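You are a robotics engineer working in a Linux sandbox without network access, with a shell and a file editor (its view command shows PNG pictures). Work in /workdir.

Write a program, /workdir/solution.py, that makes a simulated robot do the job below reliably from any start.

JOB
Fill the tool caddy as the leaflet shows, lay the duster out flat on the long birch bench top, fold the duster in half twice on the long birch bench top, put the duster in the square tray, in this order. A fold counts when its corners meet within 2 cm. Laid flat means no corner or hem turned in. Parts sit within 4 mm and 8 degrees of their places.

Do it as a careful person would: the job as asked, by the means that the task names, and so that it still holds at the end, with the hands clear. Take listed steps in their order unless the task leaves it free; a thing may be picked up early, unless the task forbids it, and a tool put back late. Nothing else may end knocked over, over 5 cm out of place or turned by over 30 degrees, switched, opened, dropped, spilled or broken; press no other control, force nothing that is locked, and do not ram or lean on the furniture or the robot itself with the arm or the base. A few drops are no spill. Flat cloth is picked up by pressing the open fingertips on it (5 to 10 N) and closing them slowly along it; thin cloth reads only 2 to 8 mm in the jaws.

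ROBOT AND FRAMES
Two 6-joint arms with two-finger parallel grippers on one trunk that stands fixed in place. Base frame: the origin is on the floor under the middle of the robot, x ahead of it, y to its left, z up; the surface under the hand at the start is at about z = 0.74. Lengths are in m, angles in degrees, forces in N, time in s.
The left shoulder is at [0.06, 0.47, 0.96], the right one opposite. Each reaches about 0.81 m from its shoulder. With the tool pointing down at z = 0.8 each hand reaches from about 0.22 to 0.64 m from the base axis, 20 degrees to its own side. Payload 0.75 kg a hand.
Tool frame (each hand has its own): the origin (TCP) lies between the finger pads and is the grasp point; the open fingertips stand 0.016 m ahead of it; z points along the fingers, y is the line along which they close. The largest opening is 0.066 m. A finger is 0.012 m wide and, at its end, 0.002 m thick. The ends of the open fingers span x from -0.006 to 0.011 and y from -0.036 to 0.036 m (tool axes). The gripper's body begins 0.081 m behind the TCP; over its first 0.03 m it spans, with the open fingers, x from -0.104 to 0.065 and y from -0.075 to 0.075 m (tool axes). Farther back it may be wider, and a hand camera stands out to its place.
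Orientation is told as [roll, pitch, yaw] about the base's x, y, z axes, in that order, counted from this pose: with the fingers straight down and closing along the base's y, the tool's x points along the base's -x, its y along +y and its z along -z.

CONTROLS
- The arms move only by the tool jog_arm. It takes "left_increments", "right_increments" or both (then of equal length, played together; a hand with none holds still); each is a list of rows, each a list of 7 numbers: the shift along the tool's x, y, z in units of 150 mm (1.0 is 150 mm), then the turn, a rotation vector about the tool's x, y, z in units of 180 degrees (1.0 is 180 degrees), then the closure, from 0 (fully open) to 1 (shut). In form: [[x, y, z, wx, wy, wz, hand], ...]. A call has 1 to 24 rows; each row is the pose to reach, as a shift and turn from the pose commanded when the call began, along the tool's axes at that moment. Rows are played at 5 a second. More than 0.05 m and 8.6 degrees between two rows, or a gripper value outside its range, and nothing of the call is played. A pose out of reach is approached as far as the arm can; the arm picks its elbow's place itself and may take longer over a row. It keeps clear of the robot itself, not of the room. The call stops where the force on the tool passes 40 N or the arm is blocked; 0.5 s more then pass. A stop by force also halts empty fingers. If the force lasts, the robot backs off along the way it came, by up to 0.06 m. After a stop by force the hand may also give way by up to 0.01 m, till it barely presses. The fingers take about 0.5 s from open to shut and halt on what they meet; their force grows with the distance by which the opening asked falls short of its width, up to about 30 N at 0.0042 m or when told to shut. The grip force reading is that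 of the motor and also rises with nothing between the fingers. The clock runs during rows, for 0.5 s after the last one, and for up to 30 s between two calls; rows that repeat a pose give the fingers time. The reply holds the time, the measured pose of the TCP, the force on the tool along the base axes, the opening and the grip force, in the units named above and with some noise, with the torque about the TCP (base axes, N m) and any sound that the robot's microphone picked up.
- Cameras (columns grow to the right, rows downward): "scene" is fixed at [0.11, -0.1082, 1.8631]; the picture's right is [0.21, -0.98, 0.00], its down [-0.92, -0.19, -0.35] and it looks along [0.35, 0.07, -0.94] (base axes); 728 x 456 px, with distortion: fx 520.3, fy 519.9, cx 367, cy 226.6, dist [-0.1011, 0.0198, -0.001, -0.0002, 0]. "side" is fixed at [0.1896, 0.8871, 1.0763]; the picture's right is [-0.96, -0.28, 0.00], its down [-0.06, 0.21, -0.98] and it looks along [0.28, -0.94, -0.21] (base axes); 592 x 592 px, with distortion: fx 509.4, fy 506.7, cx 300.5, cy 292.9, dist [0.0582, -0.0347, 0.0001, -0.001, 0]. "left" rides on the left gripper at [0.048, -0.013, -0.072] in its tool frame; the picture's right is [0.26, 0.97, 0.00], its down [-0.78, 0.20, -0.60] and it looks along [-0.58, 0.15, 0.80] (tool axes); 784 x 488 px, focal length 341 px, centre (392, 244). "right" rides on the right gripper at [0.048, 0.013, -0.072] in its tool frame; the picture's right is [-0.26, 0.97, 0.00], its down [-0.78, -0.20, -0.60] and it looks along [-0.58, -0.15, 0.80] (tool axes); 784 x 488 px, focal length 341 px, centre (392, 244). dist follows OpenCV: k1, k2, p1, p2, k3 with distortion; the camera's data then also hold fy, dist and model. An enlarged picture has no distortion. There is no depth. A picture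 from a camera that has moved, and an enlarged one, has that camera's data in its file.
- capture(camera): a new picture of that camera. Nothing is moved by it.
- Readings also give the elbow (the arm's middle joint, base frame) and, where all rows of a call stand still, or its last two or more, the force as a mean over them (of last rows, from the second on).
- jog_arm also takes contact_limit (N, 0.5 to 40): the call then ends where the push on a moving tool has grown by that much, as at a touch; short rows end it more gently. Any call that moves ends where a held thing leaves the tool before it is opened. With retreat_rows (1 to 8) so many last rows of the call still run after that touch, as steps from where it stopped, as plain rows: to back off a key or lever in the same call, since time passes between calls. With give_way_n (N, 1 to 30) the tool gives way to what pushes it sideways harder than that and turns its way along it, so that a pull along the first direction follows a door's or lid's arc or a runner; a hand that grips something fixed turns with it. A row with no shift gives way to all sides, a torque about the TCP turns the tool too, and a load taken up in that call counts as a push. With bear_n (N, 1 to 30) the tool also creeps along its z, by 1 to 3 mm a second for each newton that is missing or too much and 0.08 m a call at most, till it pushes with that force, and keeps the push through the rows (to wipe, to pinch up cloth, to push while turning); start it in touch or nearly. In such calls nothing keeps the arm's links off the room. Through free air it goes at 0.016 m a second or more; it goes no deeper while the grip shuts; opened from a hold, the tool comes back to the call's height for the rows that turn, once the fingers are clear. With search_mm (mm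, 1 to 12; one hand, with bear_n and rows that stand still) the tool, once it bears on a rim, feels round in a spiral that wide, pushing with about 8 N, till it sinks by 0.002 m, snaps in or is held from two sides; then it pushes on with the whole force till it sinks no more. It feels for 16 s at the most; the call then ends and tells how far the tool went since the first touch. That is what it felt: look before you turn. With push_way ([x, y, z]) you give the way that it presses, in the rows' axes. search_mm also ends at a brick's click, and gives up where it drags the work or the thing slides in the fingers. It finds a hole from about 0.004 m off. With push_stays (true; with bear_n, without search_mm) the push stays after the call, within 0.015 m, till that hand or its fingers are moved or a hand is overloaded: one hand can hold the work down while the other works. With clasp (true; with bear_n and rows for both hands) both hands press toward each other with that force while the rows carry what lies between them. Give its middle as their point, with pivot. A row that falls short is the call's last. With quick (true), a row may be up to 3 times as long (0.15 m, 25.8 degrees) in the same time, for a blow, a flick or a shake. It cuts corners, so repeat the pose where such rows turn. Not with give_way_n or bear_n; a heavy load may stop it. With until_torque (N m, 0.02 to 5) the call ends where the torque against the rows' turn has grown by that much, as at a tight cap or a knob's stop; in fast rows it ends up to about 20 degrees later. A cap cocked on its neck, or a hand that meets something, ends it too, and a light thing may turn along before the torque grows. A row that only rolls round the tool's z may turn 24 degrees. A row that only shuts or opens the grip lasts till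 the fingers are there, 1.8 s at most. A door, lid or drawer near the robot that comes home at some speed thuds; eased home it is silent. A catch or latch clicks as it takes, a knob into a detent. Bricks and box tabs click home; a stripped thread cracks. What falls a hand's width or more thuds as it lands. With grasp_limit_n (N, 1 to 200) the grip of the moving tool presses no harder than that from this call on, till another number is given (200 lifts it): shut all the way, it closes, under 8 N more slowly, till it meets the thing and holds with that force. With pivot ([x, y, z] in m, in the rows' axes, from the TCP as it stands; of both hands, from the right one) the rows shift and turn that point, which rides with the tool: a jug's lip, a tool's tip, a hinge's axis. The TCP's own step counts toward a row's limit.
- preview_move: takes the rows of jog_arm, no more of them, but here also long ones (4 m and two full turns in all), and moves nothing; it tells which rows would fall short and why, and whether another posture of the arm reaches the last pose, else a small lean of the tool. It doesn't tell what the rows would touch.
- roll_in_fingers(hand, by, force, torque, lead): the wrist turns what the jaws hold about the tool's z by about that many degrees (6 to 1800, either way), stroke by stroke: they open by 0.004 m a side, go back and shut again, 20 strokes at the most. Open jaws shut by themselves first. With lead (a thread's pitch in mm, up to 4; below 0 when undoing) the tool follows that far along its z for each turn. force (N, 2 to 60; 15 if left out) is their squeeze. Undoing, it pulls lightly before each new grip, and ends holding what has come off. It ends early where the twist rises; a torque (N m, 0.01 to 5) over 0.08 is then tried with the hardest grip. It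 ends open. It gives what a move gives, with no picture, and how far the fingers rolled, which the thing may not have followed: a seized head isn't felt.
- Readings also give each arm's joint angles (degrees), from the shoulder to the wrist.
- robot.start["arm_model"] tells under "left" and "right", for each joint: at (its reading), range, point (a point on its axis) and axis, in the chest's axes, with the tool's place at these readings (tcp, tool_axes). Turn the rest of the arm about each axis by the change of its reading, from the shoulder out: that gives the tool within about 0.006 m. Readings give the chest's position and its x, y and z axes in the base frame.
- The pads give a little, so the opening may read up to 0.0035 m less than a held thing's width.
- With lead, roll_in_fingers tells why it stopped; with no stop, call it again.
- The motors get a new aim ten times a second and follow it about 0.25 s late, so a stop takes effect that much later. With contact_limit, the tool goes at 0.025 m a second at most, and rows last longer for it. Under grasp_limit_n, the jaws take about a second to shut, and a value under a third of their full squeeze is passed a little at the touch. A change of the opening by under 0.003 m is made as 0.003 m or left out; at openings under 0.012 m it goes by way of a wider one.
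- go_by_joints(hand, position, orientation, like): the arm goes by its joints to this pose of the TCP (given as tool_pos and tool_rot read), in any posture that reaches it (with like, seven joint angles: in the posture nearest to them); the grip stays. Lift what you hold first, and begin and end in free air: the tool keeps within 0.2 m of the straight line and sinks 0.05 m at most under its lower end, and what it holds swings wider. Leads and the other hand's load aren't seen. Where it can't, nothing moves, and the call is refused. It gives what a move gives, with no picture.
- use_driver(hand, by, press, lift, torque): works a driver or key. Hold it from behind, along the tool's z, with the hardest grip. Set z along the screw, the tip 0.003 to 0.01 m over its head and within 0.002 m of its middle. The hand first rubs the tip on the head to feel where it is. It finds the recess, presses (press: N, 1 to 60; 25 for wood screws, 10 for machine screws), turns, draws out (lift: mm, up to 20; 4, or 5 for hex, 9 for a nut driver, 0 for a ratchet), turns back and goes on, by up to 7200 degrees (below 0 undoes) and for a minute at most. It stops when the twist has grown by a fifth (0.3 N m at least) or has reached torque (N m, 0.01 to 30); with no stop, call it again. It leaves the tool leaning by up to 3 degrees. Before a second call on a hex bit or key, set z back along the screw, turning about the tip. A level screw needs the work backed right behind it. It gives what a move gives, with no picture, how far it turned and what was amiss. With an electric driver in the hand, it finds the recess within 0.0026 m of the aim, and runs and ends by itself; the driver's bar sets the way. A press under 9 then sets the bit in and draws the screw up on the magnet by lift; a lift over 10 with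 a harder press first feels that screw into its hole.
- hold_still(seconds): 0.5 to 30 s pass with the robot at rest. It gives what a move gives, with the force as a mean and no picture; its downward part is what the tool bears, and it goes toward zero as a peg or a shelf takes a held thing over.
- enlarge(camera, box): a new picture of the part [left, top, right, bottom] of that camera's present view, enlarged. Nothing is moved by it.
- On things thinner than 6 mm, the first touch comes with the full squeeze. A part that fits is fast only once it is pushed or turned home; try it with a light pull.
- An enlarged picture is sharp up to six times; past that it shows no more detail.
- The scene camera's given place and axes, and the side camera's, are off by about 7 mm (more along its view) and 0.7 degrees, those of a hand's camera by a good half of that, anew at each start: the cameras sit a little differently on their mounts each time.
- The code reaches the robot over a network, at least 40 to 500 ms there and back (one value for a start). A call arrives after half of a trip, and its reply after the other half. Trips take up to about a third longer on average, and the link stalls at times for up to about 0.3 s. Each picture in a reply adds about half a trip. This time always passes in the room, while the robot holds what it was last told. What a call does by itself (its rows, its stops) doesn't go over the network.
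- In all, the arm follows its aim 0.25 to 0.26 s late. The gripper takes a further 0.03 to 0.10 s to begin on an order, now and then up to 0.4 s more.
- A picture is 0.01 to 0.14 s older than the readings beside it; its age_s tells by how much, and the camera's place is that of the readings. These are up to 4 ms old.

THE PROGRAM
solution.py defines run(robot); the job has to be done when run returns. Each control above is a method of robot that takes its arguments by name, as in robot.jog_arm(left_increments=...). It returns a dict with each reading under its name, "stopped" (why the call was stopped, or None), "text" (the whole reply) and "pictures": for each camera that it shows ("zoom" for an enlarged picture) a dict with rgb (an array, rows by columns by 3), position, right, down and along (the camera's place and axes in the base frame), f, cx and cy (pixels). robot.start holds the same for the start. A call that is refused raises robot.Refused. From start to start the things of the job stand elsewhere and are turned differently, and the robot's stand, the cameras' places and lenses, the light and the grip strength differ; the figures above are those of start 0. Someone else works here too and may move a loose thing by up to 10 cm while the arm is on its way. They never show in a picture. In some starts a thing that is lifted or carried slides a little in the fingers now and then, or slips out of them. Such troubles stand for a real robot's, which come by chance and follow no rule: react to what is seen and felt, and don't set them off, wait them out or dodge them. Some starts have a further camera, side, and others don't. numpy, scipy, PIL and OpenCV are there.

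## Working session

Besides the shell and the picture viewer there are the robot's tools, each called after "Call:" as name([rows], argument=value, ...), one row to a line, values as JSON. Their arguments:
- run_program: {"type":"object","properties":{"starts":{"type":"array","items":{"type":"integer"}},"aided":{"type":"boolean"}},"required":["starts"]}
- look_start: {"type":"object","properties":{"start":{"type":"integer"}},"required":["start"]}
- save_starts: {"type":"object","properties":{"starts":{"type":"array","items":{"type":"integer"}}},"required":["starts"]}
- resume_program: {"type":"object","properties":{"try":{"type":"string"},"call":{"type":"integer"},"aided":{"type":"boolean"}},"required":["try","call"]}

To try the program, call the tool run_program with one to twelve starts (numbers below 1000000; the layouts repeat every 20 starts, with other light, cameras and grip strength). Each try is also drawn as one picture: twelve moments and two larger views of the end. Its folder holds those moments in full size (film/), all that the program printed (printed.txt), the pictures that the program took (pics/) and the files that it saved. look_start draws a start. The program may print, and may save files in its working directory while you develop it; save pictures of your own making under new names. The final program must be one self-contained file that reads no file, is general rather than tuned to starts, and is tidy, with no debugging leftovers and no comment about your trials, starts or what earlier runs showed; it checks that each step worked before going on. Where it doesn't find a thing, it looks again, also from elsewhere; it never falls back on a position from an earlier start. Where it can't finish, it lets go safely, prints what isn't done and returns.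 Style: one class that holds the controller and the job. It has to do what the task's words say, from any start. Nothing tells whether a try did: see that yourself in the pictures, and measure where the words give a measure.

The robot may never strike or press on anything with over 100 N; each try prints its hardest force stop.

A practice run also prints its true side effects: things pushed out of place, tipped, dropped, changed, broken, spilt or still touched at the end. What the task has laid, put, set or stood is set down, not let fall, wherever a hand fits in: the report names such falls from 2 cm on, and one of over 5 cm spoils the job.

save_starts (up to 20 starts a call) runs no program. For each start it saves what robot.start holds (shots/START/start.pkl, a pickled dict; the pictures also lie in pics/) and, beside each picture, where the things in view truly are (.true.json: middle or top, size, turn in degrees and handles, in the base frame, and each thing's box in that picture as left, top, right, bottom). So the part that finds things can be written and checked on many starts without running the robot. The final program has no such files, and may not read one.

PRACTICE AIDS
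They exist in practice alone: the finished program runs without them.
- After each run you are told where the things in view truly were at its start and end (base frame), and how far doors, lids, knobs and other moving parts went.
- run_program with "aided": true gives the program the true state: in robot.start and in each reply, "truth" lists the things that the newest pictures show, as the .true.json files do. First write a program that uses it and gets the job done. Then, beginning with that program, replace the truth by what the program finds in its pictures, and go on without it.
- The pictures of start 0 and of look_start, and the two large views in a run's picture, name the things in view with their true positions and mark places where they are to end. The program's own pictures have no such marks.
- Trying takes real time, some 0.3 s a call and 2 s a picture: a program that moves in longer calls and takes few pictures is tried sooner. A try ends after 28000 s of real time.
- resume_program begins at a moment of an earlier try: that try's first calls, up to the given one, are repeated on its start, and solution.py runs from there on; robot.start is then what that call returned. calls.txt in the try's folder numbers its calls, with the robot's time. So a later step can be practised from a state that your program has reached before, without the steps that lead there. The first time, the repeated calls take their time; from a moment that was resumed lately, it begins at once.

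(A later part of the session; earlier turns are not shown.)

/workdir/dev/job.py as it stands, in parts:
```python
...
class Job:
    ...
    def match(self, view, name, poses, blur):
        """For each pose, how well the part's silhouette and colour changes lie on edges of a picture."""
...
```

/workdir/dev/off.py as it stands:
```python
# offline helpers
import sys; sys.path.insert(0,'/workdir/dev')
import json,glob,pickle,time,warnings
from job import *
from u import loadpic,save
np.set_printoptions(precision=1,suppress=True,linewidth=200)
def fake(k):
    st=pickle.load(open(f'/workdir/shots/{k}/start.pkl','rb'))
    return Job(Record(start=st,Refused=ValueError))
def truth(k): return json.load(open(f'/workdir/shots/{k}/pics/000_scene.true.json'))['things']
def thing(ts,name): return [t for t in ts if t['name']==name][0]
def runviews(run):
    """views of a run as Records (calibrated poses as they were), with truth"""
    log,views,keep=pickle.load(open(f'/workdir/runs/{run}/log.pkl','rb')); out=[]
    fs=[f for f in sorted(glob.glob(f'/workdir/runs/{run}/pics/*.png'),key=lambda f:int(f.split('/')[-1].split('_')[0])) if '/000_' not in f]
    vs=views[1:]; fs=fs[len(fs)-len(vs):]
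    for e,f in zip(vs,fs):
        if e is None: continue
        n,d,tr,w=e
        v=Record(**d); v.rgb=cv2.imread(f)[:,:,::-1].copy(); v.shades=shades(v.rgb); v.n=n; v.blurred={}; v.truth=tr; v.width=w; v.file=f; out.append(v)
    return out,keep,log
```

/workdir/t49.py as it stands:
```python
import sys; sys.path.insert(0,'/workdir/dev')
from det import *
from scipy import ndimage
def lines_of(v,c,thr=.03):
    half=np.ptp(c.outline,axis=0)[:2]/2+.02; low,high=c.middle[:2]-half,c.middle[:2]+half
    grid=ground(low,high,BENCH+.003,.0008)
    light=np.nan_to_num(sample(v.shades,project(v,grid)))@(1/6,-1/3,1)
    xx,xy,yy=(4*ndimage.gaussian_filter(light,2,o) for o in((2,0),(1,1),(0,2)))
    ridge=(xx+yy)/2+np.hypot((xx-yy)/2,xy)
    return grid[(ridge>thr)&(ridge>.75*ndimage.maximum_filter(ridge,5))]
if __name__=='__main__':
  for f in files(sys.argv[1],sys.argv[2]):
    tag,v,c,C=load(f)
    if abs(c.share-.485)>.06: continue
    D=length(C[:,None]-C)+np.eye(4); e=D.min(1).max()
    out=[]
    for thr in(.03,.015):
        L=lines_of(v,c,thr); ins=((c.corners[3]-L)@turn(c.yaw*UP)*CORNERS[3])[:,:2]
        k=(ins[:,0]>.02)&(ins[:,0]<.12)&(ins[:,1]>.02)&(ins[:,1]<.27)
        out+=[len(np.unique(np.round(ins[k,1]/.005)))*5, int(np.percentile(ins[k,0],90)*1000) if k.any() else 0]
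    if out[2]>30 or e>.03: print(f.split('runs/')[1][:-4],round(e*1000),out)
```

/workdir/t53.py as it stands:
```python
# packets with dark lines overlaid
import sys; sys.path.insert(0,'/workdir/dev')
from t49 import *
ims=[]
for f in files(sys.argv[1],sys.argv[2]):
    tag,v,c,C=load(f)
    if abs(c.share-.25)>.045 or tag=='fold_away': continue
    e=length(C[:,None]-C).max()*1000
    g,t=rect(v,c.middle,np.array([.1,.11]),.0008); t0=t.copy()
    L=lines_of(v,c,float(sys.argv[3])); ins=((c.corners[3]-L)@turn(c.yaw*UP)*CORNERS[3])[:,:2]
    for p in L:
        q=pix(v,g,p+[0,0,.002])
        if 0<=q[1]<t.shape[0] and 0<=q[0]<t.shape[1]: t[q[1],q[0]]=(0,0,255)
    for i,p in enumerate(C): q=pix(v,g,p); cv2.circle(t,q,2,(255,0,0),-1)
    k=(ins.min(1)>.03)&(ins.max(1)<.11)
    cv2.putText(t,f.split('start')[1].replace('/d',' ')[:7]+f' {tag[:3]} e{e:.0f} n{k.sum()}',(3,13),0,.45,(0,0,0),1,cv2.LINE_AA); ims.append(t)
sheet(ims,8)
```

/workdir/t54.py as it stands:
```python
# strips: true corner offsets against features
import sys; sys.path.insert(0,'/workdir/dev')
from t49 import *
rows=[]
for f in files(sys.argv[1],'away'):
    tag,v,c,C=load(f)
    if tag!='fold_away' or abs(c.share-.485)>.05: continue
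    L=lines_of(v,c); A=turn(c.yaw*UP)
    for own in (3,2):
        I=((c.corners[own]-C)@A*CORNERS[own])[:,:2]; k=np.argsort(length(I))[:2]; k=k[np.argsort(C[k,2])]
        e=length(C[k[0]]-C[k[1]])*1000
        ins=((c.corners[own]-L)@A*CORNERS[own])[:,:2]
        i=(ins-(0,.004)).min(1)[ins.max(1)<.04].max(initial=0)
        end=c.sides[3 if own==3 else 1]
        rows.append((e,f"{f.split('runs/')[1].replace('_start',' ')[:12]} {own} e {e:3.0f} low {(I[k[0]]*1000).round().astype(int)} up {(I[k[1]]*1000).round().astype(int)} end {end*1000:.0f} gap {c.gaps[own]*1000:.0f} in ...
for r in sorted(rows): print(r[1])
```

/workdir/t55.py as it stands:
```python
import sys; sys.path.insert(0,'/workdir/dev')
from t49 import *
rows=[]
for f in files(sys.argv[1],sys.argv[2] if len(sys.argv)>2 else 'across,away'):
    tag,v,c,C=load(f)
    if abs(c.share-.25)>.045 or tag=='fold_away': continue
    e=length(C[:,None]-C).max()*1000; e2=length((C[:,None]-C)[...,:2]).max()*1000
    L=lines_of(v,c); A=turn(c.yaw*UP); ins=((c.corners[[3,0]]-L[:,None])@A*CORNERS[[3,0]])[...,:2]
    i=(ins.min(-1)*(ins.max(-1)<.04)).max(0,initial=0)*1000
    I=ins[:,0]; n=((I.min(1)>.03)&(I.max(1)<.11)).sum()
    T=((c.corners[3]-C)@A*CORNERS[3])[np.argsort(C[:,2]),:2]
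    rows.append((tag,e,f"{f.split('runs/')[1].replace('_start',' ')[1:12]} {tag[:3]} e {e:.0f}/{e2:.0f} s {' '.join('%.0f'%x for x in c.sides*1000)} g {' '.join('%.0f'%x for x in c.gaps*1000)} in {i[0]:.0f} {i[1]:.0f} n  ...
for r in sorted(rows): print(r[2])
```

Call:
run_program(starts=[42,44,45,46,50,52,55,56,57,59,54,49], aided=true)

```text
start 42: the program ran to its end; ended at 1387 s after 745 calls; force stops 1, the hardest at 40 N; side effects: none; picture: runs/080_start42/film.png
truly, at the start (base frame, m): parts tube middle [0.402, 0.077, 0.783], turned -96.0 degrees; parts tube middle [0.425, -0.045, 0.754], turned 176.0 degrees; parts tube middle [0.346, 0.179, 0.783], turned -51.0 degrees; parts tube middle [0.319, 0.115, 0.783], turned -16.0 degrees; gear oil dropper middle [0.369, 0.024, 0.789], turned -145.0 degrees; round pin punch middle [0.38, 0.13, 0.791], turned -90.0 degrees; duster middle [0.437, -0.135, 0.757], its own corners [[0.537, -0.094, 0.741], [0.526, -0.177, 0.75], [0.338, -0.13, 0.742], [0.435, -0.047, 0.74]], 25% lying open; long birch bench top top [0.62, -0.16, 0.74], turned -90.0 degrees; square tray top [0.384, -0.455, 0.744], turned -87.0 degrees; caddy board middle [0.4, 0.13, 0.744], turned -90.0 degrees; tool caddy middle [0.485, 0.13, 0.766], turned -90.0 degrees
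truly, at the end (base frame, m): parts tube middle [0.509, 0.185, 0.793], turned -96.0 degrees; parts tube middle [0.509, 0.129, 0.793], turned 11.0 degrees; parts tube middle [0.509, 0.073, 0.793], turned -80.0 degrees; parts tube middle [0.463, 0.185, 0.793], turned 16.0 degrees; gear oil dropper middle [0.463, 0.13, 0.799], turned -90.0 degrees; round pin punch middle [0.462, 0.074, 0.801], turned -60.0 degrees; duster middle [0.376, -0.144, 0.748], its own corners [[0.294, -0.317, 0.752], [0.445, -0.082, 0.741], [0.293, -0.04, 0.741], [0.48, -0.206, 0.741]], 44% lying open; long birch bench top top [0.62, -0.16, 0.74], turned -90.0 degrees; square tray top [0.384, -0.455, 0.744], turned -87.0 degrees; square tray middle [0.384, -0.455, 0.752], turned -87.0 degrees; caddy board middle [0.4, 0.13, 0.744], turned -90.0 degrees; tool caddy middle [0.485, 0.13, 0.766], turned -90.0 degrees

start 44: the program ran to its end; ended at 1761 s after 765 calls; force stops 1, the hardest at 40 N; side effects: none; picture: runs/080_start44/film.png
truly, at the start (base frame, m): parts tube middle [0.405, 0.023, 0.783], turned -36.0 degrees; parts tube middle [0.351, 0.062, 0.783], turned 54.0 degrees; parts tube middle [0.3, 0.126, 0.783], turned -140.0 degrees; parts tube middle [0.406, 0.171, 0.783], turned -21.0 degrees; gear oil dropper middle [0.312, 0.194, 0.789], turned 117.0 degrees; round pin punch middle [0.38, 0.13, 0.791], turned -90.0 degrees; duster middle [0.465, -0.205, 0.756], its own corners [[0.542, -0.164, 0.741], [0.552, -0.248, 0.743], [0.377, -0.19, 0.741], [0.427, -0.111, 0.741]], 26% lying open; long birch bench top top [0.62, -0.16, 0.74], turned -90.0 degrees; square tray top [0.38, -0.457, 0.744], turned -95.0 degrees; caddy board middle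 [0.4, 0.13, 0.744], turned -90.0 degrees; tool caddy middle [0.485, 0.13, 0.766], turned -90.0 degrees
truly, at the end (base frame, m): parts tube middle [0.507, 0.185, 0.793], turned -52.0 degrees; parts tube middle [0.508, 0.129, 0.793], turned 70.0 degrees; parts tube middle [0.508, 0.073, 0.793], turned -81.0 degrees; parts tube middle [0.463, 0.185, 0.793], turned -66.0 degrees; gear oil dropper middle [0.462, 0.129, 0.799], turned -180.0 degrees; round pin punch middle [0.462, 0.073, 0.801], turned -60.0 degrees; duster middle [0.479, -0.157, 0.752], its own corners [[0.582, -0.282, 0.748], [0.55, -0.119, 0.745], [0.305, -0.038, 0.753], [0.507, -0.157, 0.745]], 35% lying open; long birch bench top top [0.62, -0.16, 0.74], turned -90.0 degrees; square tray top [0.381, -0.457, 0.744], turned -95.0 degrees; caddy board middle [0.4, 0.13, 0.744], turned -90.0 degrees; tool caddy middle [0.485, 0.13, 0.766], turned -90.0 degrees; square tray middle [0.381, -0.457, 0.752], turned -95.0 degrees

start 45: the program ran to its end; ended at 1997 s after 925 calls; force stops 0; side effects: none; picture: runs/080_start45/film.png
truly, at the start (base frame, m): parts tube middle [0.328, 0.06, 0.783], turned -164.0 degrees; parts tube middle [0.305, 0.149, 0.783], turned 73.0 degrees; parts tube middle [0.403, 0.177, 0.783], turned 77.0 degrees; parts tube middle [0.323, 0.103, 0.783], turned -95.0 degrees; gear oil dropper middle [0.295, 0.21, 0.789], turned -90.0 degrees; round pin punch middle [0.38, 0.13, 0.791], turned -90.0 degrees; duster middle [0.4, -0.104, 0.757], its own corners [[0.481, -0.07, 0.741], [0.482, -0.158, 0.746], [0.344, -0.078, 0.741], [0.351, -0.03, 0.747]], 25% lying open; long birch bench top top [0.62, -0.16, 0.74], turned -90.0 degrees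; square tray top [0.387, -0.446, 0.744], turned -87.0 degrees; caddy board middle [0.4, 0.13, 0.744], turned -90.0 degrees; tool caddy middle [0.485, 0.13, 0.766], turned -90.0 degrees
truly, at the end (base frame, m): parts tube middle [0.507, 0.186, 0.793], turned -134.0 degrees; parts tube middle [0.506, 0.13, 0.793], turned 58.0 degrees; parts tube middle [0.506, 0.076, 0.793], turned 62.0 degrees; parts tube middle [0.462, 0.186, 0.793], turned -64.0 degrees; gear oil dropper middle [0.46, 0.131, 0.799], turned -1.0 degrees; round pin punch middle [0.46, 0.074, 0.801], turned -59.0 degrees; duster middle [0.44, -0.108, 0.744], its own corners [[0.492, -0.025, 0.741], [0.491, -0.043, 0.742], [0.504, -0.031, 0.751], [0.498, -0.071, 0.754]], 26% lying open; long birch bench top top [0.62, -0.16, 0.74], turned -90.0 degrees; square tray top [0.387, -0.446, 0.744], turned -87.0 degrees; caddy board middle [0.4, 0.13, 0.744], turned -90.0 degrees

start 46: the program ran to its end; ended at 1799 s after 745 calls; force stops 2, the hardest at 44 N; side effects: none; picture: runs/080_start46/film.png
truly, at the start (base frame, m): parts tube middle [0.314, 0.009, 0.783], turned -95.0 degrees; parts tube middle [0.426, -0.036, 0.753], turned 178.0 degrees; parts tube middle [0.378, 0.215, 0.783], turned -90.0 degrees; parts tube middle [0.367, 0.049, 0.783], turned -32.0 degrees; gear oil dropper middle [0.316, 0.17, 0.789], turned -140.0 degrees; round pin punch middle [0.38, 0.13, 0.791], turned -90.0 degrees; duster middle [0.41, -0.145, 0.757], its own corners [[0.466, -0.09, 0.741], [0.503, -0.16, 0.747], [0.332, -0.159, 0.741], [0.33, -0.105, 0.747]], 24% lying open; long birch bench top top [0.62, -0.16, 0.74], turned -90.0 degrees; square tray top [0.387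, -0.447, 0.744], turned -95.0 degrees; caddy board middle [0.4, 0.13, 0.744], turned -90.0 degrees; tool caddy middle [0.485, 0.13, 0.766], turned -90.0 degrees
truly, at the end (base frame, m): parts tube middle [0.509, 0.185, 0.793], turned -81.0 degrees; parts tube middle [0.509, 0.13, 0.793], turned 17.0 degrees; parts tube middle [0.509, 0.073, 0.793], turned -60.0 degrees; parts tube middle [0.463, 0.186, 0.793], turned -2.0 degrees; gear oil dropper middle [0.463, 0.13, 0.799], turned -89.0 degrees; round pin punch middle [0.462, 0.073, 0.801], turned -59.0 degrees; duster middle [0.405, -0.137, 0.744], its own corners [[0.481, 0.004, 0.744], [0.477, 0.002, 0.747], [0.48, -0.26, 0.741], [0.455, -0.284, 0.741]], 50% lying open; long birch bench top top [0.62, -0.16, 0.74], turned -90.0 degrees; square tray top [0.387, -0.446, 0.744], turned -95.0 degrees; caddy board middle [0.4, 0.13, 0.744], turned -90.0 degrees

start 50: the program ran to its end; ended at 1654 s after 850 calls; force stops 2, the hardest at 40 N; side effects: none; picture: runs/080_start50/film.png
truly, at the start (base frame, m): parts tube middle [0.302, 0.053, 0.783], turned -60.0 degrees; parts tube middle [0.343, 0.169, 0.783], turned -16.0 degrees; parts tube middle [0.378, 0.215, 0.783], turned -90.0 degrees; parts tube middle [0.332, 0.115, 0.783], turned 150.0 degrees; gear oil dropper middle [0.408, 0.071, 0.789], turned -87.0 degrees; round pin punch middle [0.38, 0.13, 0.791], turned -90.0 degrees; duster middle [0.464, -0.131, 0.757], its own corners [[0.542, -0.101, 0.741], [0.552, -0.184, 0.753], [0.368, -0.106, 0.742], [0.437, -0.038, 0.741]], 25% lying open; long birch bench top top [0.62, -0.16, 0.74], turned -90.0 degrees; square tray top [0.379, -0.459, 0.744], turned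 -85.0 degrees; caddy board middle [0.4, 0.13, 0.744], turned -90.0 degrees; tool caddy middle [0.485, 0.13, 0.766], turned -90.0 degrees
truly, at the end (base frame, m): parts tube middle [0.508, 0.186, 0.793], turned -32.0 degrees; parts tube middle [0.507, 0.131, 0.793], turned -1.0 degrees; parts tube middle [0.506, 0.074, 0.793], turned -61.0 degrees; parts tube middle [0.46, 0.187, 0.793], turned 149.0 degrees; gear oil dropper middle [0.461, 0.132, 0.799], turned -91.0 degrees; round pin punch middle [0.46, 0.076, 0.801], turned -60.0 degrees; duster middle [0.366, -0.127, 0.746], its own corners [[0.289, -0.024, 0.744], [0.507, -0.159, 0.763], [0.291, -0.298, 0.741], [0.249, -0.016, 0.741]], 60% lying open; long birch bench top top [0.62, -0.16, 0.74], turned -90.0 degrees; square tray top [0.379, -0.459, 0.744], turned -85.0 degrees; caddy board middle [0.399, 0.132, 0.744], turned -91.0 degrees; tool caddy middle [0.483, 0.131, 0.766], turned -91.0 degrees; square tray middle [0.379, -0.459, 0.752], turned -85.0 degrees; caddy leaflet middle [0.833, -0.055, 0.873], turned -73.0 degrees

start 52: the program ran to its end; ended at 1781 s after 866 calls; force stops 1, the hardest at 40 N; side effects: none; picture: runs/080_start52/film.png
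truly, at the start (base frame, m): parts tube middle [0.384, 0.014, 0.783], turned 81.0 degrees; parts tube middle [0.297, 0.017, 0.783], turned -141.0 degrees; parts tube middle [0.35, 0.18, 0.783], turned 149.0 degrees; parts tube middle [0.33, 0.123, 0.783], turned 171.0 degrees; gear oil dropper middle [0.298, 0.187, 0.789], turned 136.0 degrees; round pin punch middle [0.38, 0.13, 0.791], turned -90.0 degrees; duster middle [0.438, -0.137, 0.756], its own corners [[0.518, -0.096, 0.741], [0.529, -0.178, 0.742], [0.359, -0.121, 0.741], [0.365, -0.094, 0.748]], 26% lying open; long birch bench top top [0.62, -0.16, 0.74], turned -90.0 degrees; square tray top [0.386, -0.472, 0.744], turned -90.0 degrees; tool caddy middle [0.485, 0.13, 0.766], turned -90.0 degrees; caddy board middle [0.4, 0.13, 0.744], turned -90.0 degrees
truly, at the end (base frame, m): parts tube middle [0.508, 0.185, 0.793], turned 96.0 degrees; parts tube middle [0.509, 0.129, 0.793], turned -96.0 degrees; parts tube middle [0.509, 0.074, 0.793], turned 134.0 degrees; parts tube middle [0.462, 0.186, 0.793], turned 171.0 degrees; gear oil dropper middle [0.462, 0.131, 0.799], turned 180.0 degrees; round pin punch middle [0.463, 0.073, 0.801], turned -60.0 degrees; duster middle [0.379, -0.471, 0.75], its own corners [[0.436, -0.385, 0.753], [0.411, -0.39, 0.752], [0.423, -0.387, 0.745], [0.437, -0.396, 0.753]], 24% lying open; long birch bench top top [0.62, -0.16, 0.74], turned -90.0 degrees; square tray top [0.387, -0.472, 0.744], turned -90.0 degrees; caddy board middle [0.4, 0.13, 0.744], turned -90.0 degrees

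start 55: the program ran to its end; ended at 1649 s after 770 calls; force stops 0; side effects: none; picture: runs/080_start55/film.png
truly, at the start (base frame, m): parts tube middle [0.342, 0.026, 0.783], turned 41.0 degrees; parts tube middle [0.408, 0.056, 0.783], turned 52.0 degrees; parts tube middle [0.397, 0.187, 0.783], turned 45.0 degrees; parts tube middle [0.336, 0.124, 0.783], turned -142.0 degrees; gear oil dropper middle [0.306, 0.189, 0.789], turned 144.0 degrees; round pin punch middle [0.38, 0.13, 0.791], turned -90.0 degrees; duster middle [0.374, -0.152, 0.756], its own corners [[0.437, -0.129, 0.741], [0.472, -0.191, 0.754], [0.26, -0.169, 0.741], [0.294, -0.119, 0.746]], 25% lying open; long birch bench top top [0.62, -0.16, 0.74], turned -90.0 degrees; square tray top [0.384, -0.467, 0.744], turned -90.0 degrees; caddy board middle [0.4, 0.13, 0.744], turned -90.0 degrees; tool caddy middle [0.485, 0.13, 0.766], turned -90.0 degrees
truly, at the end (base frame, m): parts tube middle [0.509, 0.185, 0.793], turned 55.0 degrees; parts tube middle [0.509, 0.13, 0.793], turned 37.0 degrees; parts tube middle [0.509, 0.073, 0.793], turned 45.0 degrees; parts tube middle [0.463, 0.186, 0.793], turned -143.0 degrees; gear oil dropper middle [0.462, 0.129, 0.799], turned -179.0 degrees; round pin punch middle [0.462, 0.074, 0.801], turned -61.0 degrees; duster middle [0.484, -0.172, 0.749], its own corners [[0.635, -0.307, 0.752], [0.429, -0.19, 0.744], [0.306, -0.056, 0.754], [0.525, -0.145, 0.749]], 39% lying open; long birch bench top top [0.62, -0.16, 0.74], turned -90.0 degrees; square tray top [0.384, -0.467, 0.744], turned -90.0 degrees; caddy board middle [0.4, 0.13, 0.744], turned -90.0 degrees; tool caddy middle [0.485, 0.13, 0.766],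 turned -90.0 degrees; square tray middle [0.384, -0.467, 0.752], turned -90.0 degrees

start 56: the program ran to its end; ended at 1769 s after 846 calls; force stops 0; side effects: none; picture: runs/080_start56/film.png
truly, at the start (base frame, m): parts tube middle [0.333, -0.042, 0.754], turned -9.0 degrees; parts tube middle [0.317, 0.079, 0.783], turned 49.0 degrees; parts tube middle [0.297, 0.169, 0.783], turned 165.0 degrees; parts tube middle [0.297, 0.127, 0.783], turned -90.0 degrees; gear oil dropper middle [0.395, 0.186, 0.789], turned 140.0 degrees; round pin punch middle [0.38, 0.13, 0.791], turned -90.0 degrees; duster middle [0.341, -0.137, 0.756], its own corners [[0.417, -0.098, 0.741], [0.425, -0.179, 0.744], [0.264, -0.121, 0.741], [0.315, -0.044, 0.741]], 25% lying open; long birch bench top top [0.62, -0.16, 0.74], turned -90.0 degrees; square tray top [0.388, -0.447, 0.744], turned -86.0 degrees; caddy board middle [0.4, 0.13, 0.744], turned -90.0 degrees; tool caddy middle [0.485, 0.13, 0.766], turned -90.0 degrees
truly, at the end (base frame, m): parts tube middle [0.508, 0.187, 0.793], turned 37.0 degrees; parts tube middle [0.508, 0.13, 0.793], turned 57.0 degrees; parts tube middle [0.509, 0.075, 0.793], turned -150.0 degrees; parts tube middle [0.463, 0.186, 0.793], turned -91.0 degrees; gear oil dropper middle [0.463, 0.13, 0.799], turned -180.0 degrees; round pin punch middle [0.464, 0.074, 0.801], turned -61.0 degrees; duster middle [0.42, -0.169, 0.742], its own corners [[0.564, -0.317, 0.745], [0.528, -0.058, 0.741], [0.276, -0.027, 0.741], [0.287, -0.295, 0.75]], 93% lying open; long birch bench top top [0.62, -0.16, 0.74], turned -90.0 degrees; square tray top [0.388, -0.447, 0.744], turned -86.0 degrees; square tray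 middle [0.388, -0.447, 0.752], turned -86.0 degrees; caddy board middle [0.401, 0.13, 0.744], turned -90.0 degrees; tool caddy middle [0.486, 0.131, 0.766], turned -90.0 degrees

start 57: the program ran to its end; ended at 1487 s after 678 calls; force stops 0; side effects: none; picture: runs/080_start57/film.png
truly, at the start (base frame, m): parts tube middle [0.319, 0.119, 0.783], turned -170.0 degrees; parts tube middle [0.392, 0.042, 0.783], turned -174.0 degrees; parts tube middle [0.382, 0.176, 0.783], turned -149.0 degrees; parts tube middle [0.295, 0.212, 0.783], turned -180.0 degrees; gear oil dropper middle [0.439, 0.009, 0.789], turned -91.0 degrees; round pin punch middle [0.38, 0.13, 0.791], turned -90.0 degrees; duster middle [0.384, -0.145, 0.756], its own corners [[0.461, -0.101, 0.741], [0.472, -0.18, 0.746], [0.295, -0.151, 0.741], [0.346, -0.06, 0.741]], 27% lying open; long birch bench top top [0.62, -0.16, 0.74], turned -90.0 degrees; square tray top [0.396, -0.446, 0.744], turned -91.0 degrees; tool caddy middle [0.485, 0.13, 0.766], turned -90.0 degrees; caddy board middle [0.4, 0.13, 0.744], turned -90.0 degrees; square tray middle [0.396, -0.446, 0.752], turned -91.0 degrees
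truly, at the end (base frame, m): parts tube middle [0.509, 0.185, 0.793], turned -155.0 degrees; parts tube middle [0.508, 0.13, 0.793], turned -174.0 degrees; parts tube middle [0.508, 0.074, 0.793], turned -133.0 degrees; parts tube middle [0.463, 0.186, 0.793], turned -150.0 degrees; gear oil dropper middle [0.463, 0.13, 0.799], turned 0.0 degrees; round pin punch middle [0.463, 0.075, 0.801], turned -60.0 degrees; duster middle [0.371, -0.166, 0.746], its own corners [[0.495, -0.316, 0.741], [0.329, -0.252, 0.752], [0.343, -0.01, 0.741], [0.466, -0.031, 0.741]], 62% lying open; long birch bench top top [0.62, -0.16, 0.74], turned -90.0 degrees; square tray top [0.396, -0.446, 0.744], turned -91.0 degrees; tool caddy middle [0.485, 0.13, 0.766], turned -90.0 degrees; caddy board middle [0.4, 0.13, 0.744], turned -90.0 degrees; caddy leaflet middle [0.822, -0.064, 0.873], turned -105.0 degrees; square tray middle [0.396, -0.446, 0.752], turned -91.0 degrees

start 59: the program ran to its end; ended at 1736 s after 720 calls; force stops 0; side effects: duster on the floor; picture: runs/080_start59/film.png
truly, at the start (base frame, m): parts tube middle [0.397, 0.016, 0.783], turned 26.0 degrees; parts tube middle [0.404, 0.069, 0.783], turned -34.0 degrees; parts tube middle [0.395, 0.198, 0.783], turned 137.0 degrees; parts tube middle [0.321, 0.124, 0.783], turned 44.0 degrees; gear oil dropper middle [0.309, 0.176, 0.789], turned -42.0 degrees; round pin punch middle [0.38, 0.13, 0.791], turned -90.0 degrees; duster middle [0.441, -0.182, 0.757], its own corners [[0.494, -0.121, 0.741], [0.534, -0.187, 0.743], [0.351, -0.224, 0.741], [0.398, -0.108, 0.741]], 27% lying open; long birch bench top top [0.62, -0.16, 0.74], turned -90.0 degrees; square tray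 top [0.373, -0.478, 0.744], turned -92.0 degrees; caddy board middle [0.4, 0.13, 0.744], turned -90.0 degrees; tool caddy middle [0.485, 0.13, 0.766], turned -90.0 degrees
truly, at the end (base frame, m): parts tube middle [0.509, 0.185, 0.793], turned 41.0 degrees; parts tube middle [0.509, 0.129, 0.793], turned -19.0 degrees; parts tube middle [0.509, 0.074, 0.793], turned 152.0 degrees; parts tube middle [0.463, 0.185, 0.793], turned 59.0 degrees; gear oil dropper middle [0.463, 0.129, 0.799], turned 1.0 degrees; round pin punch middle [0.462, 0.074, 0.801], turned -61.0 degrees; duster middle [0.224, -0.212, 0.011], its own corners [[0.25, -0.098, 0.057], [0.125, -0.226, 0.001], [0.257, -0.403, 0.001], [0.218, -0.179, 0.001]], 40% lying open; long birch bench top top [0.62, -0.16, 0.74], turned -90.0 degrees; square tray top [0.373, -0.478, 0.744], turned -92.0 degrees; caddy board middle [0.4, 0.13, 0.744], turned -90.0 degrees

start 54: the program ran to its end; ended at 1722 s after 786 calls; force stops 0; side effects: none; picture: runs/080_start54/film.png
truly, at the start (base frame, m): parts tube middle [0.368, 0.063, 0.783], turned 85.0 degrees; parts tube middle [0.289, 0.106, 0.783], turned 83.0 degrees; parts tube middle [0.347, 0.23, 0.783], turned 162.0 degrees; parts tube middle [0.283, 0.186, 0.783], turned -70.0 degrees; gear oil dropper middle [0.295, 0.26, 0.789], turned -90.0 degrees; round pin punch middle [0.38, 0.18, 0.791], turned -90.0 degrees; duster middle [0.436, -0.062, 0.757], its own corners [[0.527, -0.024, 0.743], [0.533, -0.096, 0.762], [0.347, -0.064, 0.742], [0.462, 0.015, 0.752]], 26% lying open; long birch bench top top [0.62, -0.11, 0.74], turned -90.0 degrees; square tray top [0.371, -0.391, 0.744], turned -90.0 degrees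; caddy board middle [0.4, 0.18, 0.744], turned -90.0 degrees; tool caddy middle [0.485, 0.18, 0.766], turned -90.0 degrees; square tray middle [0.371, -0.391, 0.752], turned -90.0 degrees
truly, at the end (base frame, m): parts tube middle [0.508, 0.236, 0.793], turned 105.0 degrees; parts tube middle [0.509, 0.18, 0.793], turned 83.0 degrees; parts tube middle [0.508, 0.123, 0.793], turned 162.0 degrees; parts tube middle [0.463, 0.236, 0.793], turned -25.0 degrees; gear oil dropper middle [0.463, 0.18, 0.799], turned -89.0 degrees; round pin punch middle [0.463, 0.123, 0.801], turned -60.0 degrees; duster middle [0.372, -0.116, 0.746], its own corners [[0.493, -0.261, 0.744], [0.373, -0.236, 0.741], [0.359, 0.036, 0.741], [0.455, 0.024, 0.746]], 59% lying open; long birch bench top top [0.62, -0.11, 0.74], turned -90.0 degrees; square tray top [0.371, -0.391, 0.744], turned -90.0 degrees; tool caddy middle [0.485, 0.18, 0.766], turned -90.0 degrees; caddy board middle [0.4, 0.18, 0.744], turned -90.0 degrees; caddy leaflet middle [0.791, -0.03, 0.873], turned -91.0 degrees; square tray middle [0.371, -0.391, 0.752], turned -90.0 degrees

start 49: the program ran to its end; ended at 1433 s after 647 calls; force stops 0; side effects: none; picture: runs/080_start49/film.png
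truly, at the start (base frame, m): parts tube middle [0.403, 0.04, 0.783], turned 117.0 degrees; parts tube middle [0.352, -0.028, 0.783], turned 76.0 degrees; parts tube middle [0.428, 0.165, 0.783], turned -90.0 degrees; parts tube middle [0.362, 0.103, 0.783], turned -80.0 degrees; gear oil dropper middle [0.345, 0.16, 0.789], turned -90.0 degrees; round pin punch middle [0.43, 0.08, 0.791], turned -90.0 degrees; duster middle [0.467, -0.222, 0.756], its own corners [[0.545, -0.196, 0.741], [0.555, -0.277, 0.752], [0.388, -0.206, 0.741], [0.409, -0.164, 0.742]], 24% lying open; long birch bench top top [0.67, -0.21, 0.74], turned -90.0 degrees; square tray top [0.421, -0.509, 0.744], turned -84.0 degrees; caddy board middle [0.45, 0.08, 0.744], turned -90.0 degrees; tool caddy middle [0.535, 0.08, 0.766], turned -90.0 degrees
truly, at the end (base frame, m): parts tube middle [0.559, 0.138, 0.793], turned 55.0 degrees; parts tube middle [0.557, 0.082, 0.793], turned 104.0 degrees; parts tube middle [0.556, 0.026, 0.793], turned -45.0 degrees; parts tube middle [0.513, 0.138, 0.793], turned -66.0 degrees; gear oil dropper middle [0.512, 0.082, 0.799], turned -91.0 degrees; round pin punch middle [0.51, 0.027, 0.801], turned -31.0 degrees; duster middle [0.376, -0.24, 0.747], its own corners [[0.305, -0.065, 0.755], [0.358, -0.323, 0.742], [0.441, -0.399, 0.781], [0.52, -0.163, 0.752]], 67% lying open; long birch bench top top [0.67, -0.21, 0.74], turned -90.0 degrees; square tray top [0.422, -0.506, 0.744], turned -84.0 degrees; square tray middle [0.422, -0.506, 0.752], turned -84.0 degrees; caddy board middle [0.45, 0.084, 0.744], turned -91.0 degrees; tool caddy middle [0.535, 0.082, 0.766], turned -91.0 degrees
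```

```bash
cd /workdir; for d in runs/080_*; do echo "== ${d#*start}: $(grep -E 'VARIANT|MEET (raw2|pre2|fold_|put_)|PASS|FAIL|DONE|TROUBLE|STOP' $d/out.txt | python -c "
import sys,re
o=[]
for l in sys.stdin:
    m=re.match(r'\[(\d+) (\d+)s \d+r\] (\S+) ?(.*)',l); n,t,w,r=m.groups()
    if w=='MEET':
        p=r.split(' open')[0].split(); v=sorted(int(x.split(':')[1]) for x in p[1:])
        o.append(p[0].replace('fold_','')[:4]+':'+('/'.join(map(str,v[:2])) if 'fold_away' in p[0] else str(max(v)) if len(v)==6 else 'X'))
    elif w=='VARIANT': o.append('V%d'%(int(r)%2))
    elif w in('PASS','FAIL'): o.append(w[0]+('@'+t+' |' if w=='FAIL' else ''))
    else: o.append(w+' '+r[:30])
print(' '.join(o))")"; done; python det.py '080_*' raw2 8 0.8
```

```text
== 42: STOP stopped in row 14 (right hand) STOP stopped in row 17 (right hand) STOP stopped in row 15 (right hand) STOP stopped in row 16 (right hand) STOP stopped in row 13 (left hand): away:2/19 P V0 raw2:14 pre2:13 acro:13 P pre2:8 put_:8 P DONE  STOP stopped in row 5 (right hand): STOP stopped in row 5 (left hand):  STOP stopped in row 16 (left hand):
== 44: STOP stopped in row 16 (right hand) away:13/23 P V0 raw2:48 pre2:33 pre2:29 acro:30 P pre2:25 put_:25 P DONE  STOP stopped in row 15 (right hand) STOP stopped in row 15 (left hand): STOP stopped in row 15 (right hand) STOP stopped in row 12 (right hand) STOP stopped in row 4 (right hand): STOP stopped in row 9 (right hand): STOP stopped in row 14 (right hand)
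== 45: away:10/18 P V1 raw2:39 pre2:33 pre2:32 acro:33 F@849 | STOP stopped in row 5 (left hand):  STOP stopped in row 4 (right hand): STOP stopped in row 15 (right hand) away:20/28 P V1 raw2:45 pre2:46 pre2:51 acro:48 F@1995 |
== 46: STOP stopped in row 14 (right hand) STOP stopped in row 11 (right hand) away:8/15 P V1 raw2:37 pre2:19 pre2:19 acro:19 P pre2:28 put_:26 P DONE  STOP stopped in row 13 (right hand) STOP stopped in row 5 (left hand):  STOP stopped in row 16 (right hand) STOP stopped in row 15 (right hand) STOP stopped in row 15 (right hand) away: STOP stopped in row 11 (right hand) away:5/35 F@1795 |
== 49: STOP stopped in row 15 (left hand): STOP stopped in row 16 (right hand) STOP stopped in row 15 (right hand) STOP stopped in row 16 (right hand) STOP stopped in row 15 (right hand) STOP stopped in row 4 (left hand):  STOP stopped in row 16 (right hand)
== 50: STOP stopped in row 19 (right hand) STOP stopped in row 15 (left hand): STOP stopped in row 15 (left hand): away:6/10 P V0 acro:X V0 acro:X V0 raw2:22 pre2:17 acro:17 P pre2:14 put_:14 P DONE  STOP stopped in row 5 (right hand): STOP stopped in row 3 (right hand): STOP stopped in row 14 (right hand) STOP stopped in row 12 (right hand) away:6/39 F@1511 | STOP stopped in row 5 (right hand): STOP stopped in row 13 (right hand)
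== 52: STOP stopped in row 16 (left hand): STOP stopped in row 15 (right hand) STOP stopped in row 3 (left hand):  STOP stopped in row 13 (left hand): STOP stopped in row 14 (right hand) away:2/4 P V1 raw2:23 pre2:20 pre2:20 acro:21 P pre2:22 put_:21 P DONE  STOP stopped in row 15 (right hand) away:13/30 P V0 raw2:37 pre2:27 pre2:26 acro:27 P STOP stopped in row 16 (right hand) pre2:27 put_:27 F@1780 |
== 54: STOP stopped in row 4 (right hand): STOP stopped in row 16 (left hand): STOP stopped in row 16 (left hand): STOP stopped in row 12 (right hand) away:11/14 P V1 raw2:26 pre2:17 pre2:16 acro:16 F@1234 | STOP stopped in row 16 (left hand): STOP stopped in row 4 (left hand):  STOP stopped in row 4 (left hand): 
== 55: STOP stopped in row 16 (right hand) STOP stopped in row 12 (right hand) away:6/36 F@915 | STOP stopped in row 13 (right hand) STOP stopped in row 15 (left hand): away:19/35 P V1 raw2:37 pre2:33 pre2:30 acro:27 P pre2:30 put_:32 P DONE 
== 56: STOP stopped in row 13 (right hand) STOP stopped in row 16 (right hand) away:1/10 P V1 raw2:20 pre2:20 pre2:20 acro:19 F@989 | away: STOP stopped in row 14 (right hand) away:16/28 P V0 raw2:34 pre2:32 pre2:33 acro:33 F@1512 | STOP stopped in row 15 (right hand) STOP stopped in row 15 (right hand) STOP stopped in row 13 (left hand):
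== 57: STOP stopped in row 14 (right hand) away: away:23/99 F@710 | STOP stopped in row 16 (right hand) STOP stopped in row 13 (right hand) STOP stopped in row 12 (left hand):
== 59: STOP stopped in row 14 (right hand) STOP stopped in row 4 (right hand): TROUBLE RuntimeError('the duster was n
```

View /workdir/v/a.png

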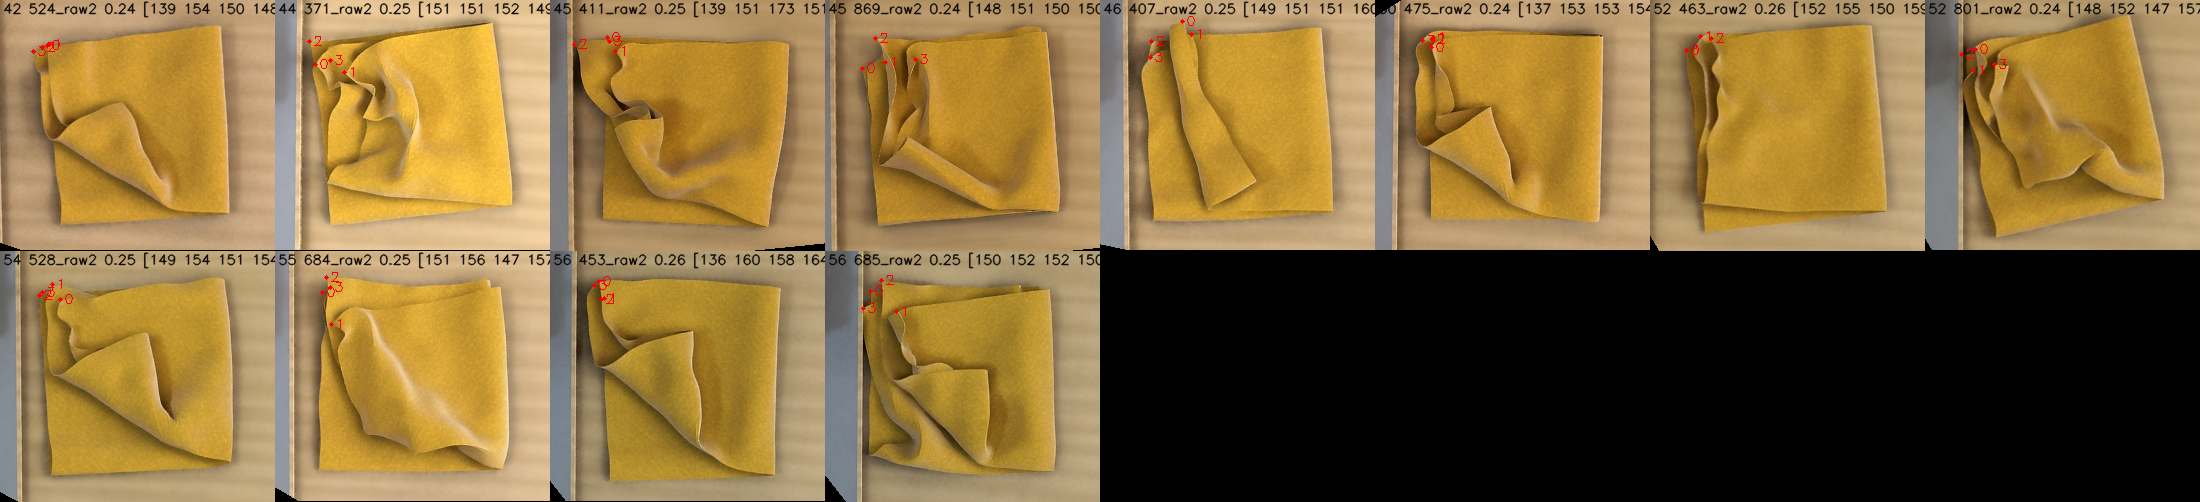

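```bash
cd /workdir; grep -h STOP runs/080_*/out.txt | sed 's/.*STOP//; s/[0-9]\+/N/g' | sort | uniq -c | sort -rn | cut -c1-260; echo; grep -c STOP runs/077_*/out.txt | tr '\n' ' ' | sed 's/runs.077_start//g; s/.out.txt//g'; echo; grep -v "MARK\|MEET" runs/080_start59/out.txt | tail -22 | cut -c1-215; python det.py '080_*' across,away 8 0.8
```

```text
     46  stopped in row N (right hand): the held thing left the tool; the commanded pose is now the measured one
     20  stopped in row N (left hand): the held thing left the tool; the commanded pose is now the measured one
      6  stopped in row N (right hand): the force on the tool passed its limit at N N (the readings are from after the stop); the commanded pose is now the measured one
      1  stopped in row N (left hand): the force on the tool passed its limit at N N (the readings are from after the stop); the commanded pose is now the measured one

149:6 151:4 152:3 155:5 156:2 157:5 158:5 159:4 181:5 186:4 188:4 194:6 
[669 1595s 2742r] see 0.92 open 0.93 top 0.757 [[270, -37, 6], [309, 233, 13], [32, 287, 1], [0, 11, 2]] quad [[-1, -1], [30, 286], [317, 244], [283, -34]] sides [289 290 280 286] gaps [11  3 10 10]
[672 1608s 2752r] SMOOTH 0 3
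[674 1611s 2755r] see 0.91 open 0.93 top 0.757 [[270, -37, 6], [309, 233, 13], [32, 287, 1], [6, 5, 3]] quad [[3, -4], [30, 287], [317, 244], [283, -33]] sides [292 290 279 281] gaps [ 9  3 10 10]
[677 1624s 2781r] SMOOTH 0 0
[679 1627s 2787r] see 0.91 open 0.92 top 0.757 [[270, -37, 6], [309, 233, 13], [32, 287, 1], [7, 6, 3]] quad [[5, -2], [31, 287], [318, 244], [282, -34]] sides [290 290 279 279] gaps [ 8  2 10 10]
[683 1647s 2823r] SMOOTH 2 2
[686 1654s 2828r] see 0.91 open 0.92 top 0.757 [[270, -37, 7], [315, 234, 11], [32, 287, 1], [7, 6, 3]] quad [[5, -2], [31, 287], [319, 241], [282, -34]] sides [290 292 277 279] gaps [ 9  2  7 10]
[686 1654s 2828r] FETCH 2.4
[692 1680s 2854r] pinch left corner 3 10 lean 2/0 w 1.0
[692 1680s 2854r] pinch right corner 2 26 lean 2/0 w 1.4
[694 1683s 2861r] held 0.83 open 0.76 top 0.885 [[209, 8, 15], [206, 285, 11], [-12, 283, 145], [-11, 24, 119]] quad [[7, 2], [-60, 316], [207, 295], [214, 9]] sides [321 269 286 208] gaps [ 9 10  8  6]
[694 1683s 2861r] draw [78.6 91.5] [33.4  5.8]
[696 1685s 2866r] held 0.79 open 0.71 top 0.894 [[202, 9, 16], [184, 283, 11], [-12, 282, 151], [-8, 24, 154]] quad [[-2, 0], [-63, 313], [186, 293], [205, 9]] sides [319 250 285 207] gaps [12  9  7  5]
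[696 1685s 2866r] draw [102.   95.6] [ 25.  -15.2]
[698 1687s 2870r] held 0.71 open 0.63 top 0.924 [[187, -8, 14], [165, 268, 11], [-10, 281, 137], [-7, 25, 184]] quad [[-21, 3], [-48, 308], [172, 274], [188, -13]] sides [306 223 287 210] gaps [9 1 8 8]
[698 1687s 2870r] draw [119.5  84.9] [  9.9 -33.5]
[700 1689s 2875r] held 0.65 open 0.62 top 0.93 [[186, -15, 6], [159, 263, 11], [-9, 275, 101], [-12, 33, 190]] quad [[-32, 15], [-33, 288], [170, 267], [186, -23]] sides [273 204 291 221] gaps [ 5  1 11  8]
[700 1689s 2875r] draw [126.4  61.4] [  9.7 -39.6]
[706 1702s 2901r] see 0.54 open 0.34 top 1.026 [[18, 133, 16], [-110, 310, 33], [-199, 204, 286], [-82, 214, 39]] quad [[-361, 267], [-230, 363], [28, 156], [-67, 59]] sides [162 331 136 359] gaps [ 3 47 19 20]
[706 1702s 2901r] SMOOTH 2 2
[709 1714s 2915r] SMOOTH 3 3
[720 1731s 2932r] TROUBLE RuntimeError('the duster was not found')
```

```bash
cd /workdir; python t55.py '080_*' | cut -c1-120; python t54.py '080_*' | sed 's/  */ /g' | cut -c5-100 | sort; python t53.py '080_*' across,away 0.03
```

```text
80 42/d542_ fol e 13/13 s 153 154 154 151 g 13 5 4 6 in 9 11 n 0 | 6,17 7,12 1,5 4,10
80 54/d582_ fol e 16/15 s 151 153 154 155 g 3 5 5 9 in 14 39 n 300 | 7,5 10,1 2,12 17,13
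80 50/d495_ fol e 17/16 s 150 153 153 155 g 14 4 3 6 in 10 14 n 0 | 8,16 10,17 11,1 4,3
80 56/d506_ fol e 19/17 s 143 159 158 164 g 11 5 5 7 in 9 36 n 215 | 18,18 18,17 3,9 7,7
80 46/d444_ fol e 19/19 s 154 152 153 158 g 8 4 4 8 in 19 13 n 0 | 13,6 3,11 7,20 21,7
80 52/d501_ fol e 21/18 s 151 155 150 158 g 3 4 4 11 in 18 15 n 0 | 13,2 13,1 1,15 3,10
80 52/d837_ fol e 27/26 s 145 156 147 163 g 8 7 4 5 in 8 29 n 0 | 19,2 29,2 8,5 3,-3
80 55/d726_ fol e 27/27 s 153 156 151 153 g 4 7 8 6 in 23 32 n 6 | 6,4 30,5 3,6 5,4
80 44/d418_ fol e 30/29 s 152 151 154 160 g 4 4 5 8 in 13 16 n 0 | 10,4 29,17 1,9 9,13
80 56/d736_ fol e 33/31 s 152 152 151 160 g 4 7 6 11 in 24 39 n 164 | 15,6 2,11 32,2 30,9
80 45/d458_ fol e 33/32 s 163 152 173 151 g 20 7 5 5 in 29 20 n 39 | 3,28 4,2 7,29 8,34
80 45/d923_ fol e 48/46 s 150 153 154 150 g 3 4 5 8 in 9 40 n 274 | 16,1 19,18 5,8 14,47
80 42/d559_ put e 8/7 s 150 145 153 145 g 6 2 4 7 in 6 2 n 0 | 2,6 5,4 3,-0 7,4
80 50/d512_ put e 14/12 s 149 141 151 138 g 6 2 5 6 in 9 7 n 0 | 4,8 6,10 5,-1 1,-0
80 52/d526_ put e 21/19 s 149 151 152 153 g 5 2 5 9 in 18 6 n 0 | 7,-5 10,-4 3,5 -2,11
80 44/d444_ put e 25/25 s 144 147 149 152 g 5 3 4 6 in 16 11 n 0 | 1,-1 22,13 -2,5 6,10
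80 46/d469_ put e 26/26 s 147 143 153 145 g 7 2 2 7 in 22 11 n 0 | 1,21 1,5 4,1 17,1
80 52/d864_ put e 27/27 s 148 144 152 142 g 11 6 3 10 in 15 14 n 86 | 13,-4 26,-3 0,-4 1,7
80 55/d754_ put e 32/32 s 155 145 155 147 g 4 5 6 5 in 27 26 n 0 | 2,-3 9,8 33,6 8,3
42/d504_ 2 e 19 low [7 3] up [ 3 19] end 150 gap 8 inset 7 far 296 near 301 sh 0.487 ng 5
42/d504_ 3 e 2 low [3 3] up [3 5] end 147 gap 5 inset 4 far 296 near 301 sh 0.487 ng 5
44/d352_ 2 e 13 low [13 1] up [1 5] end 151 gap 6 inset 2 far 296 near 303 sh 0.490 ng 5
44/d352_ 3 e 23 low [-1 3] up [16 18] end 149 gap 4 inset 10 far 296 near 303 sh 0.490 ng 6
45/d387_ 2 e 18 low [20 0] up [2 4] end 147 gap 4 inset 1 far 298 near 292 sh 0.476 ng 3
45/d387_ 3 e 10 low [2 6] up [11 3] end 145 gap 7 inset 0 far 298 near 292 sh 0.476 ng 6
45/d843_ 2 e 28 low [27 15] up [0 7] end 145 gap 6 inset 3 far 287 near 293 sh 0.458 ng 3
45/d843_ 3 e 20 low [18 13] up [28 2] end 146 gap 15 inset 9 far 287 near 293 sh 0.458 ng 6
46/d383_ 2 e 8 low [8 2] up [1 4] end 148 gap 4 inset 4 far 289 near 290 sh 0.462 ng 4
46/d383_ 3 e 15 low [4 8] up [18 8] end 140 gap 6 inset 9 far 289 near 290 sh 0.462 ng 6
46/d743_ 2 e 35 low [ 0 24] up [25 -1] end 149 gap 22 inset 15 far 289 near 288 sh 0.466 ng 4
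46/d743_ 3 e 5 low [2 1] up [5 4] end 148 gap 3 inset 6 far 289 near 288 sh 0.466 ng 4
50/d427_ 2 e 10 low [1 8] up [9 2] end 151 gap 9 inset 4 far 291 near 303 sh 0.486 ng 7
50/d427_ 3 e 6 low [-1 8] up [2 7] end 149 gap 7 inset 2 far 291 near 303 sh 0.486 ng 5
50/d784_ 2 e 39 low [ 1 19] up [36 7] end 157 gap 19 inset 14 far 297 near 301 sh 0.487 ng 6
50/d784_ 3 e 6 low [ 0 10] up [4 9] end 150 gap 9 inset 4 far 297 near 301 sh 0.487 ng 5
52/d437_ 2 e 4 low [3 3] up [6 6] end 147 gap 6 inset 4 far 299 near 302 sh 0.492 ng 7
52/d437_ 3 e 2 low [4 3] up [3 3] end 149 gap 5 inset 3 far 299 near 302 sh 0.492 ng 4
52/d781_ 2 e 13 low [ 1 11] up [9 1] end 148 gap 9 inset 4 far 291 near 299 sh 0.482 ng 5
52/d781_ 3 e 30 low [1 2] up [23 10] end 149 gap 4 inset 15 far 291 near 299 sh 0.482 ng 3
54/d503_ 2 e 14 low [6 3] up [ 3 17] end 151 gap 8 inset 8 far 297 near 303 sh 0.490 ng 6
54/d503_ 3 e 11 low [11 2] up [3 9] end 150 gap 9 inset 11 far 297 near 303 sh 0.490 ng 5
55/d460_ 2 e 36 low [24 28] up [1 1] end 115 gap 2 inset 16 far 299 near 302 sh 0.462 ng 24
55/d460_ 3 e 6 low [5 2] up [1 7] end 150 gap 5 inset 4 far 299 near 302 sh 0.462 ng 5
55/d665_ 2 e 35 low [31 4] up [ 2 24] end 156 gap 17 inset 10 far 295 near 300 sh 0.480 ng 4
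55/d665_ 3 e 19 low [7 5] up [ 7 15] end 151 gap 9 inset 7 far 295 near 300 sh 0.480 ng 3
56/d432_ 2 e 10 low [2 0] up [4 9] end 148 gap 3 inset 3 far 297 near 299 sh 0.490 ng 5
56/d432_ 3 e 1 low [2 4] up [1 5] end 148 gap 4 inset 2 far 297 near 299 sh 0.490 ng 4
56/d665_ 2 e 28 low [23 1] up [ 0 16] end 153 gap 15 inset 13 far 295 near 294 sh 0.475 ng 4
56/d665_ 3 e 16 low [1 8] up [14 1] end 145 gap 8 inset 9 far 295 near 294 sh 0.475 ng 12
57/d364_ 2 e 99 low [2 4] up [94 40] end 139 gap 7 inset 36 far 291 near 305 sh 0.464 ng 4
57/d364_ 3 e 23 low [23 4] up [0 7] end 153 gap 7 inset 2 far 291 near 305 sh 0.464 ng 3
```

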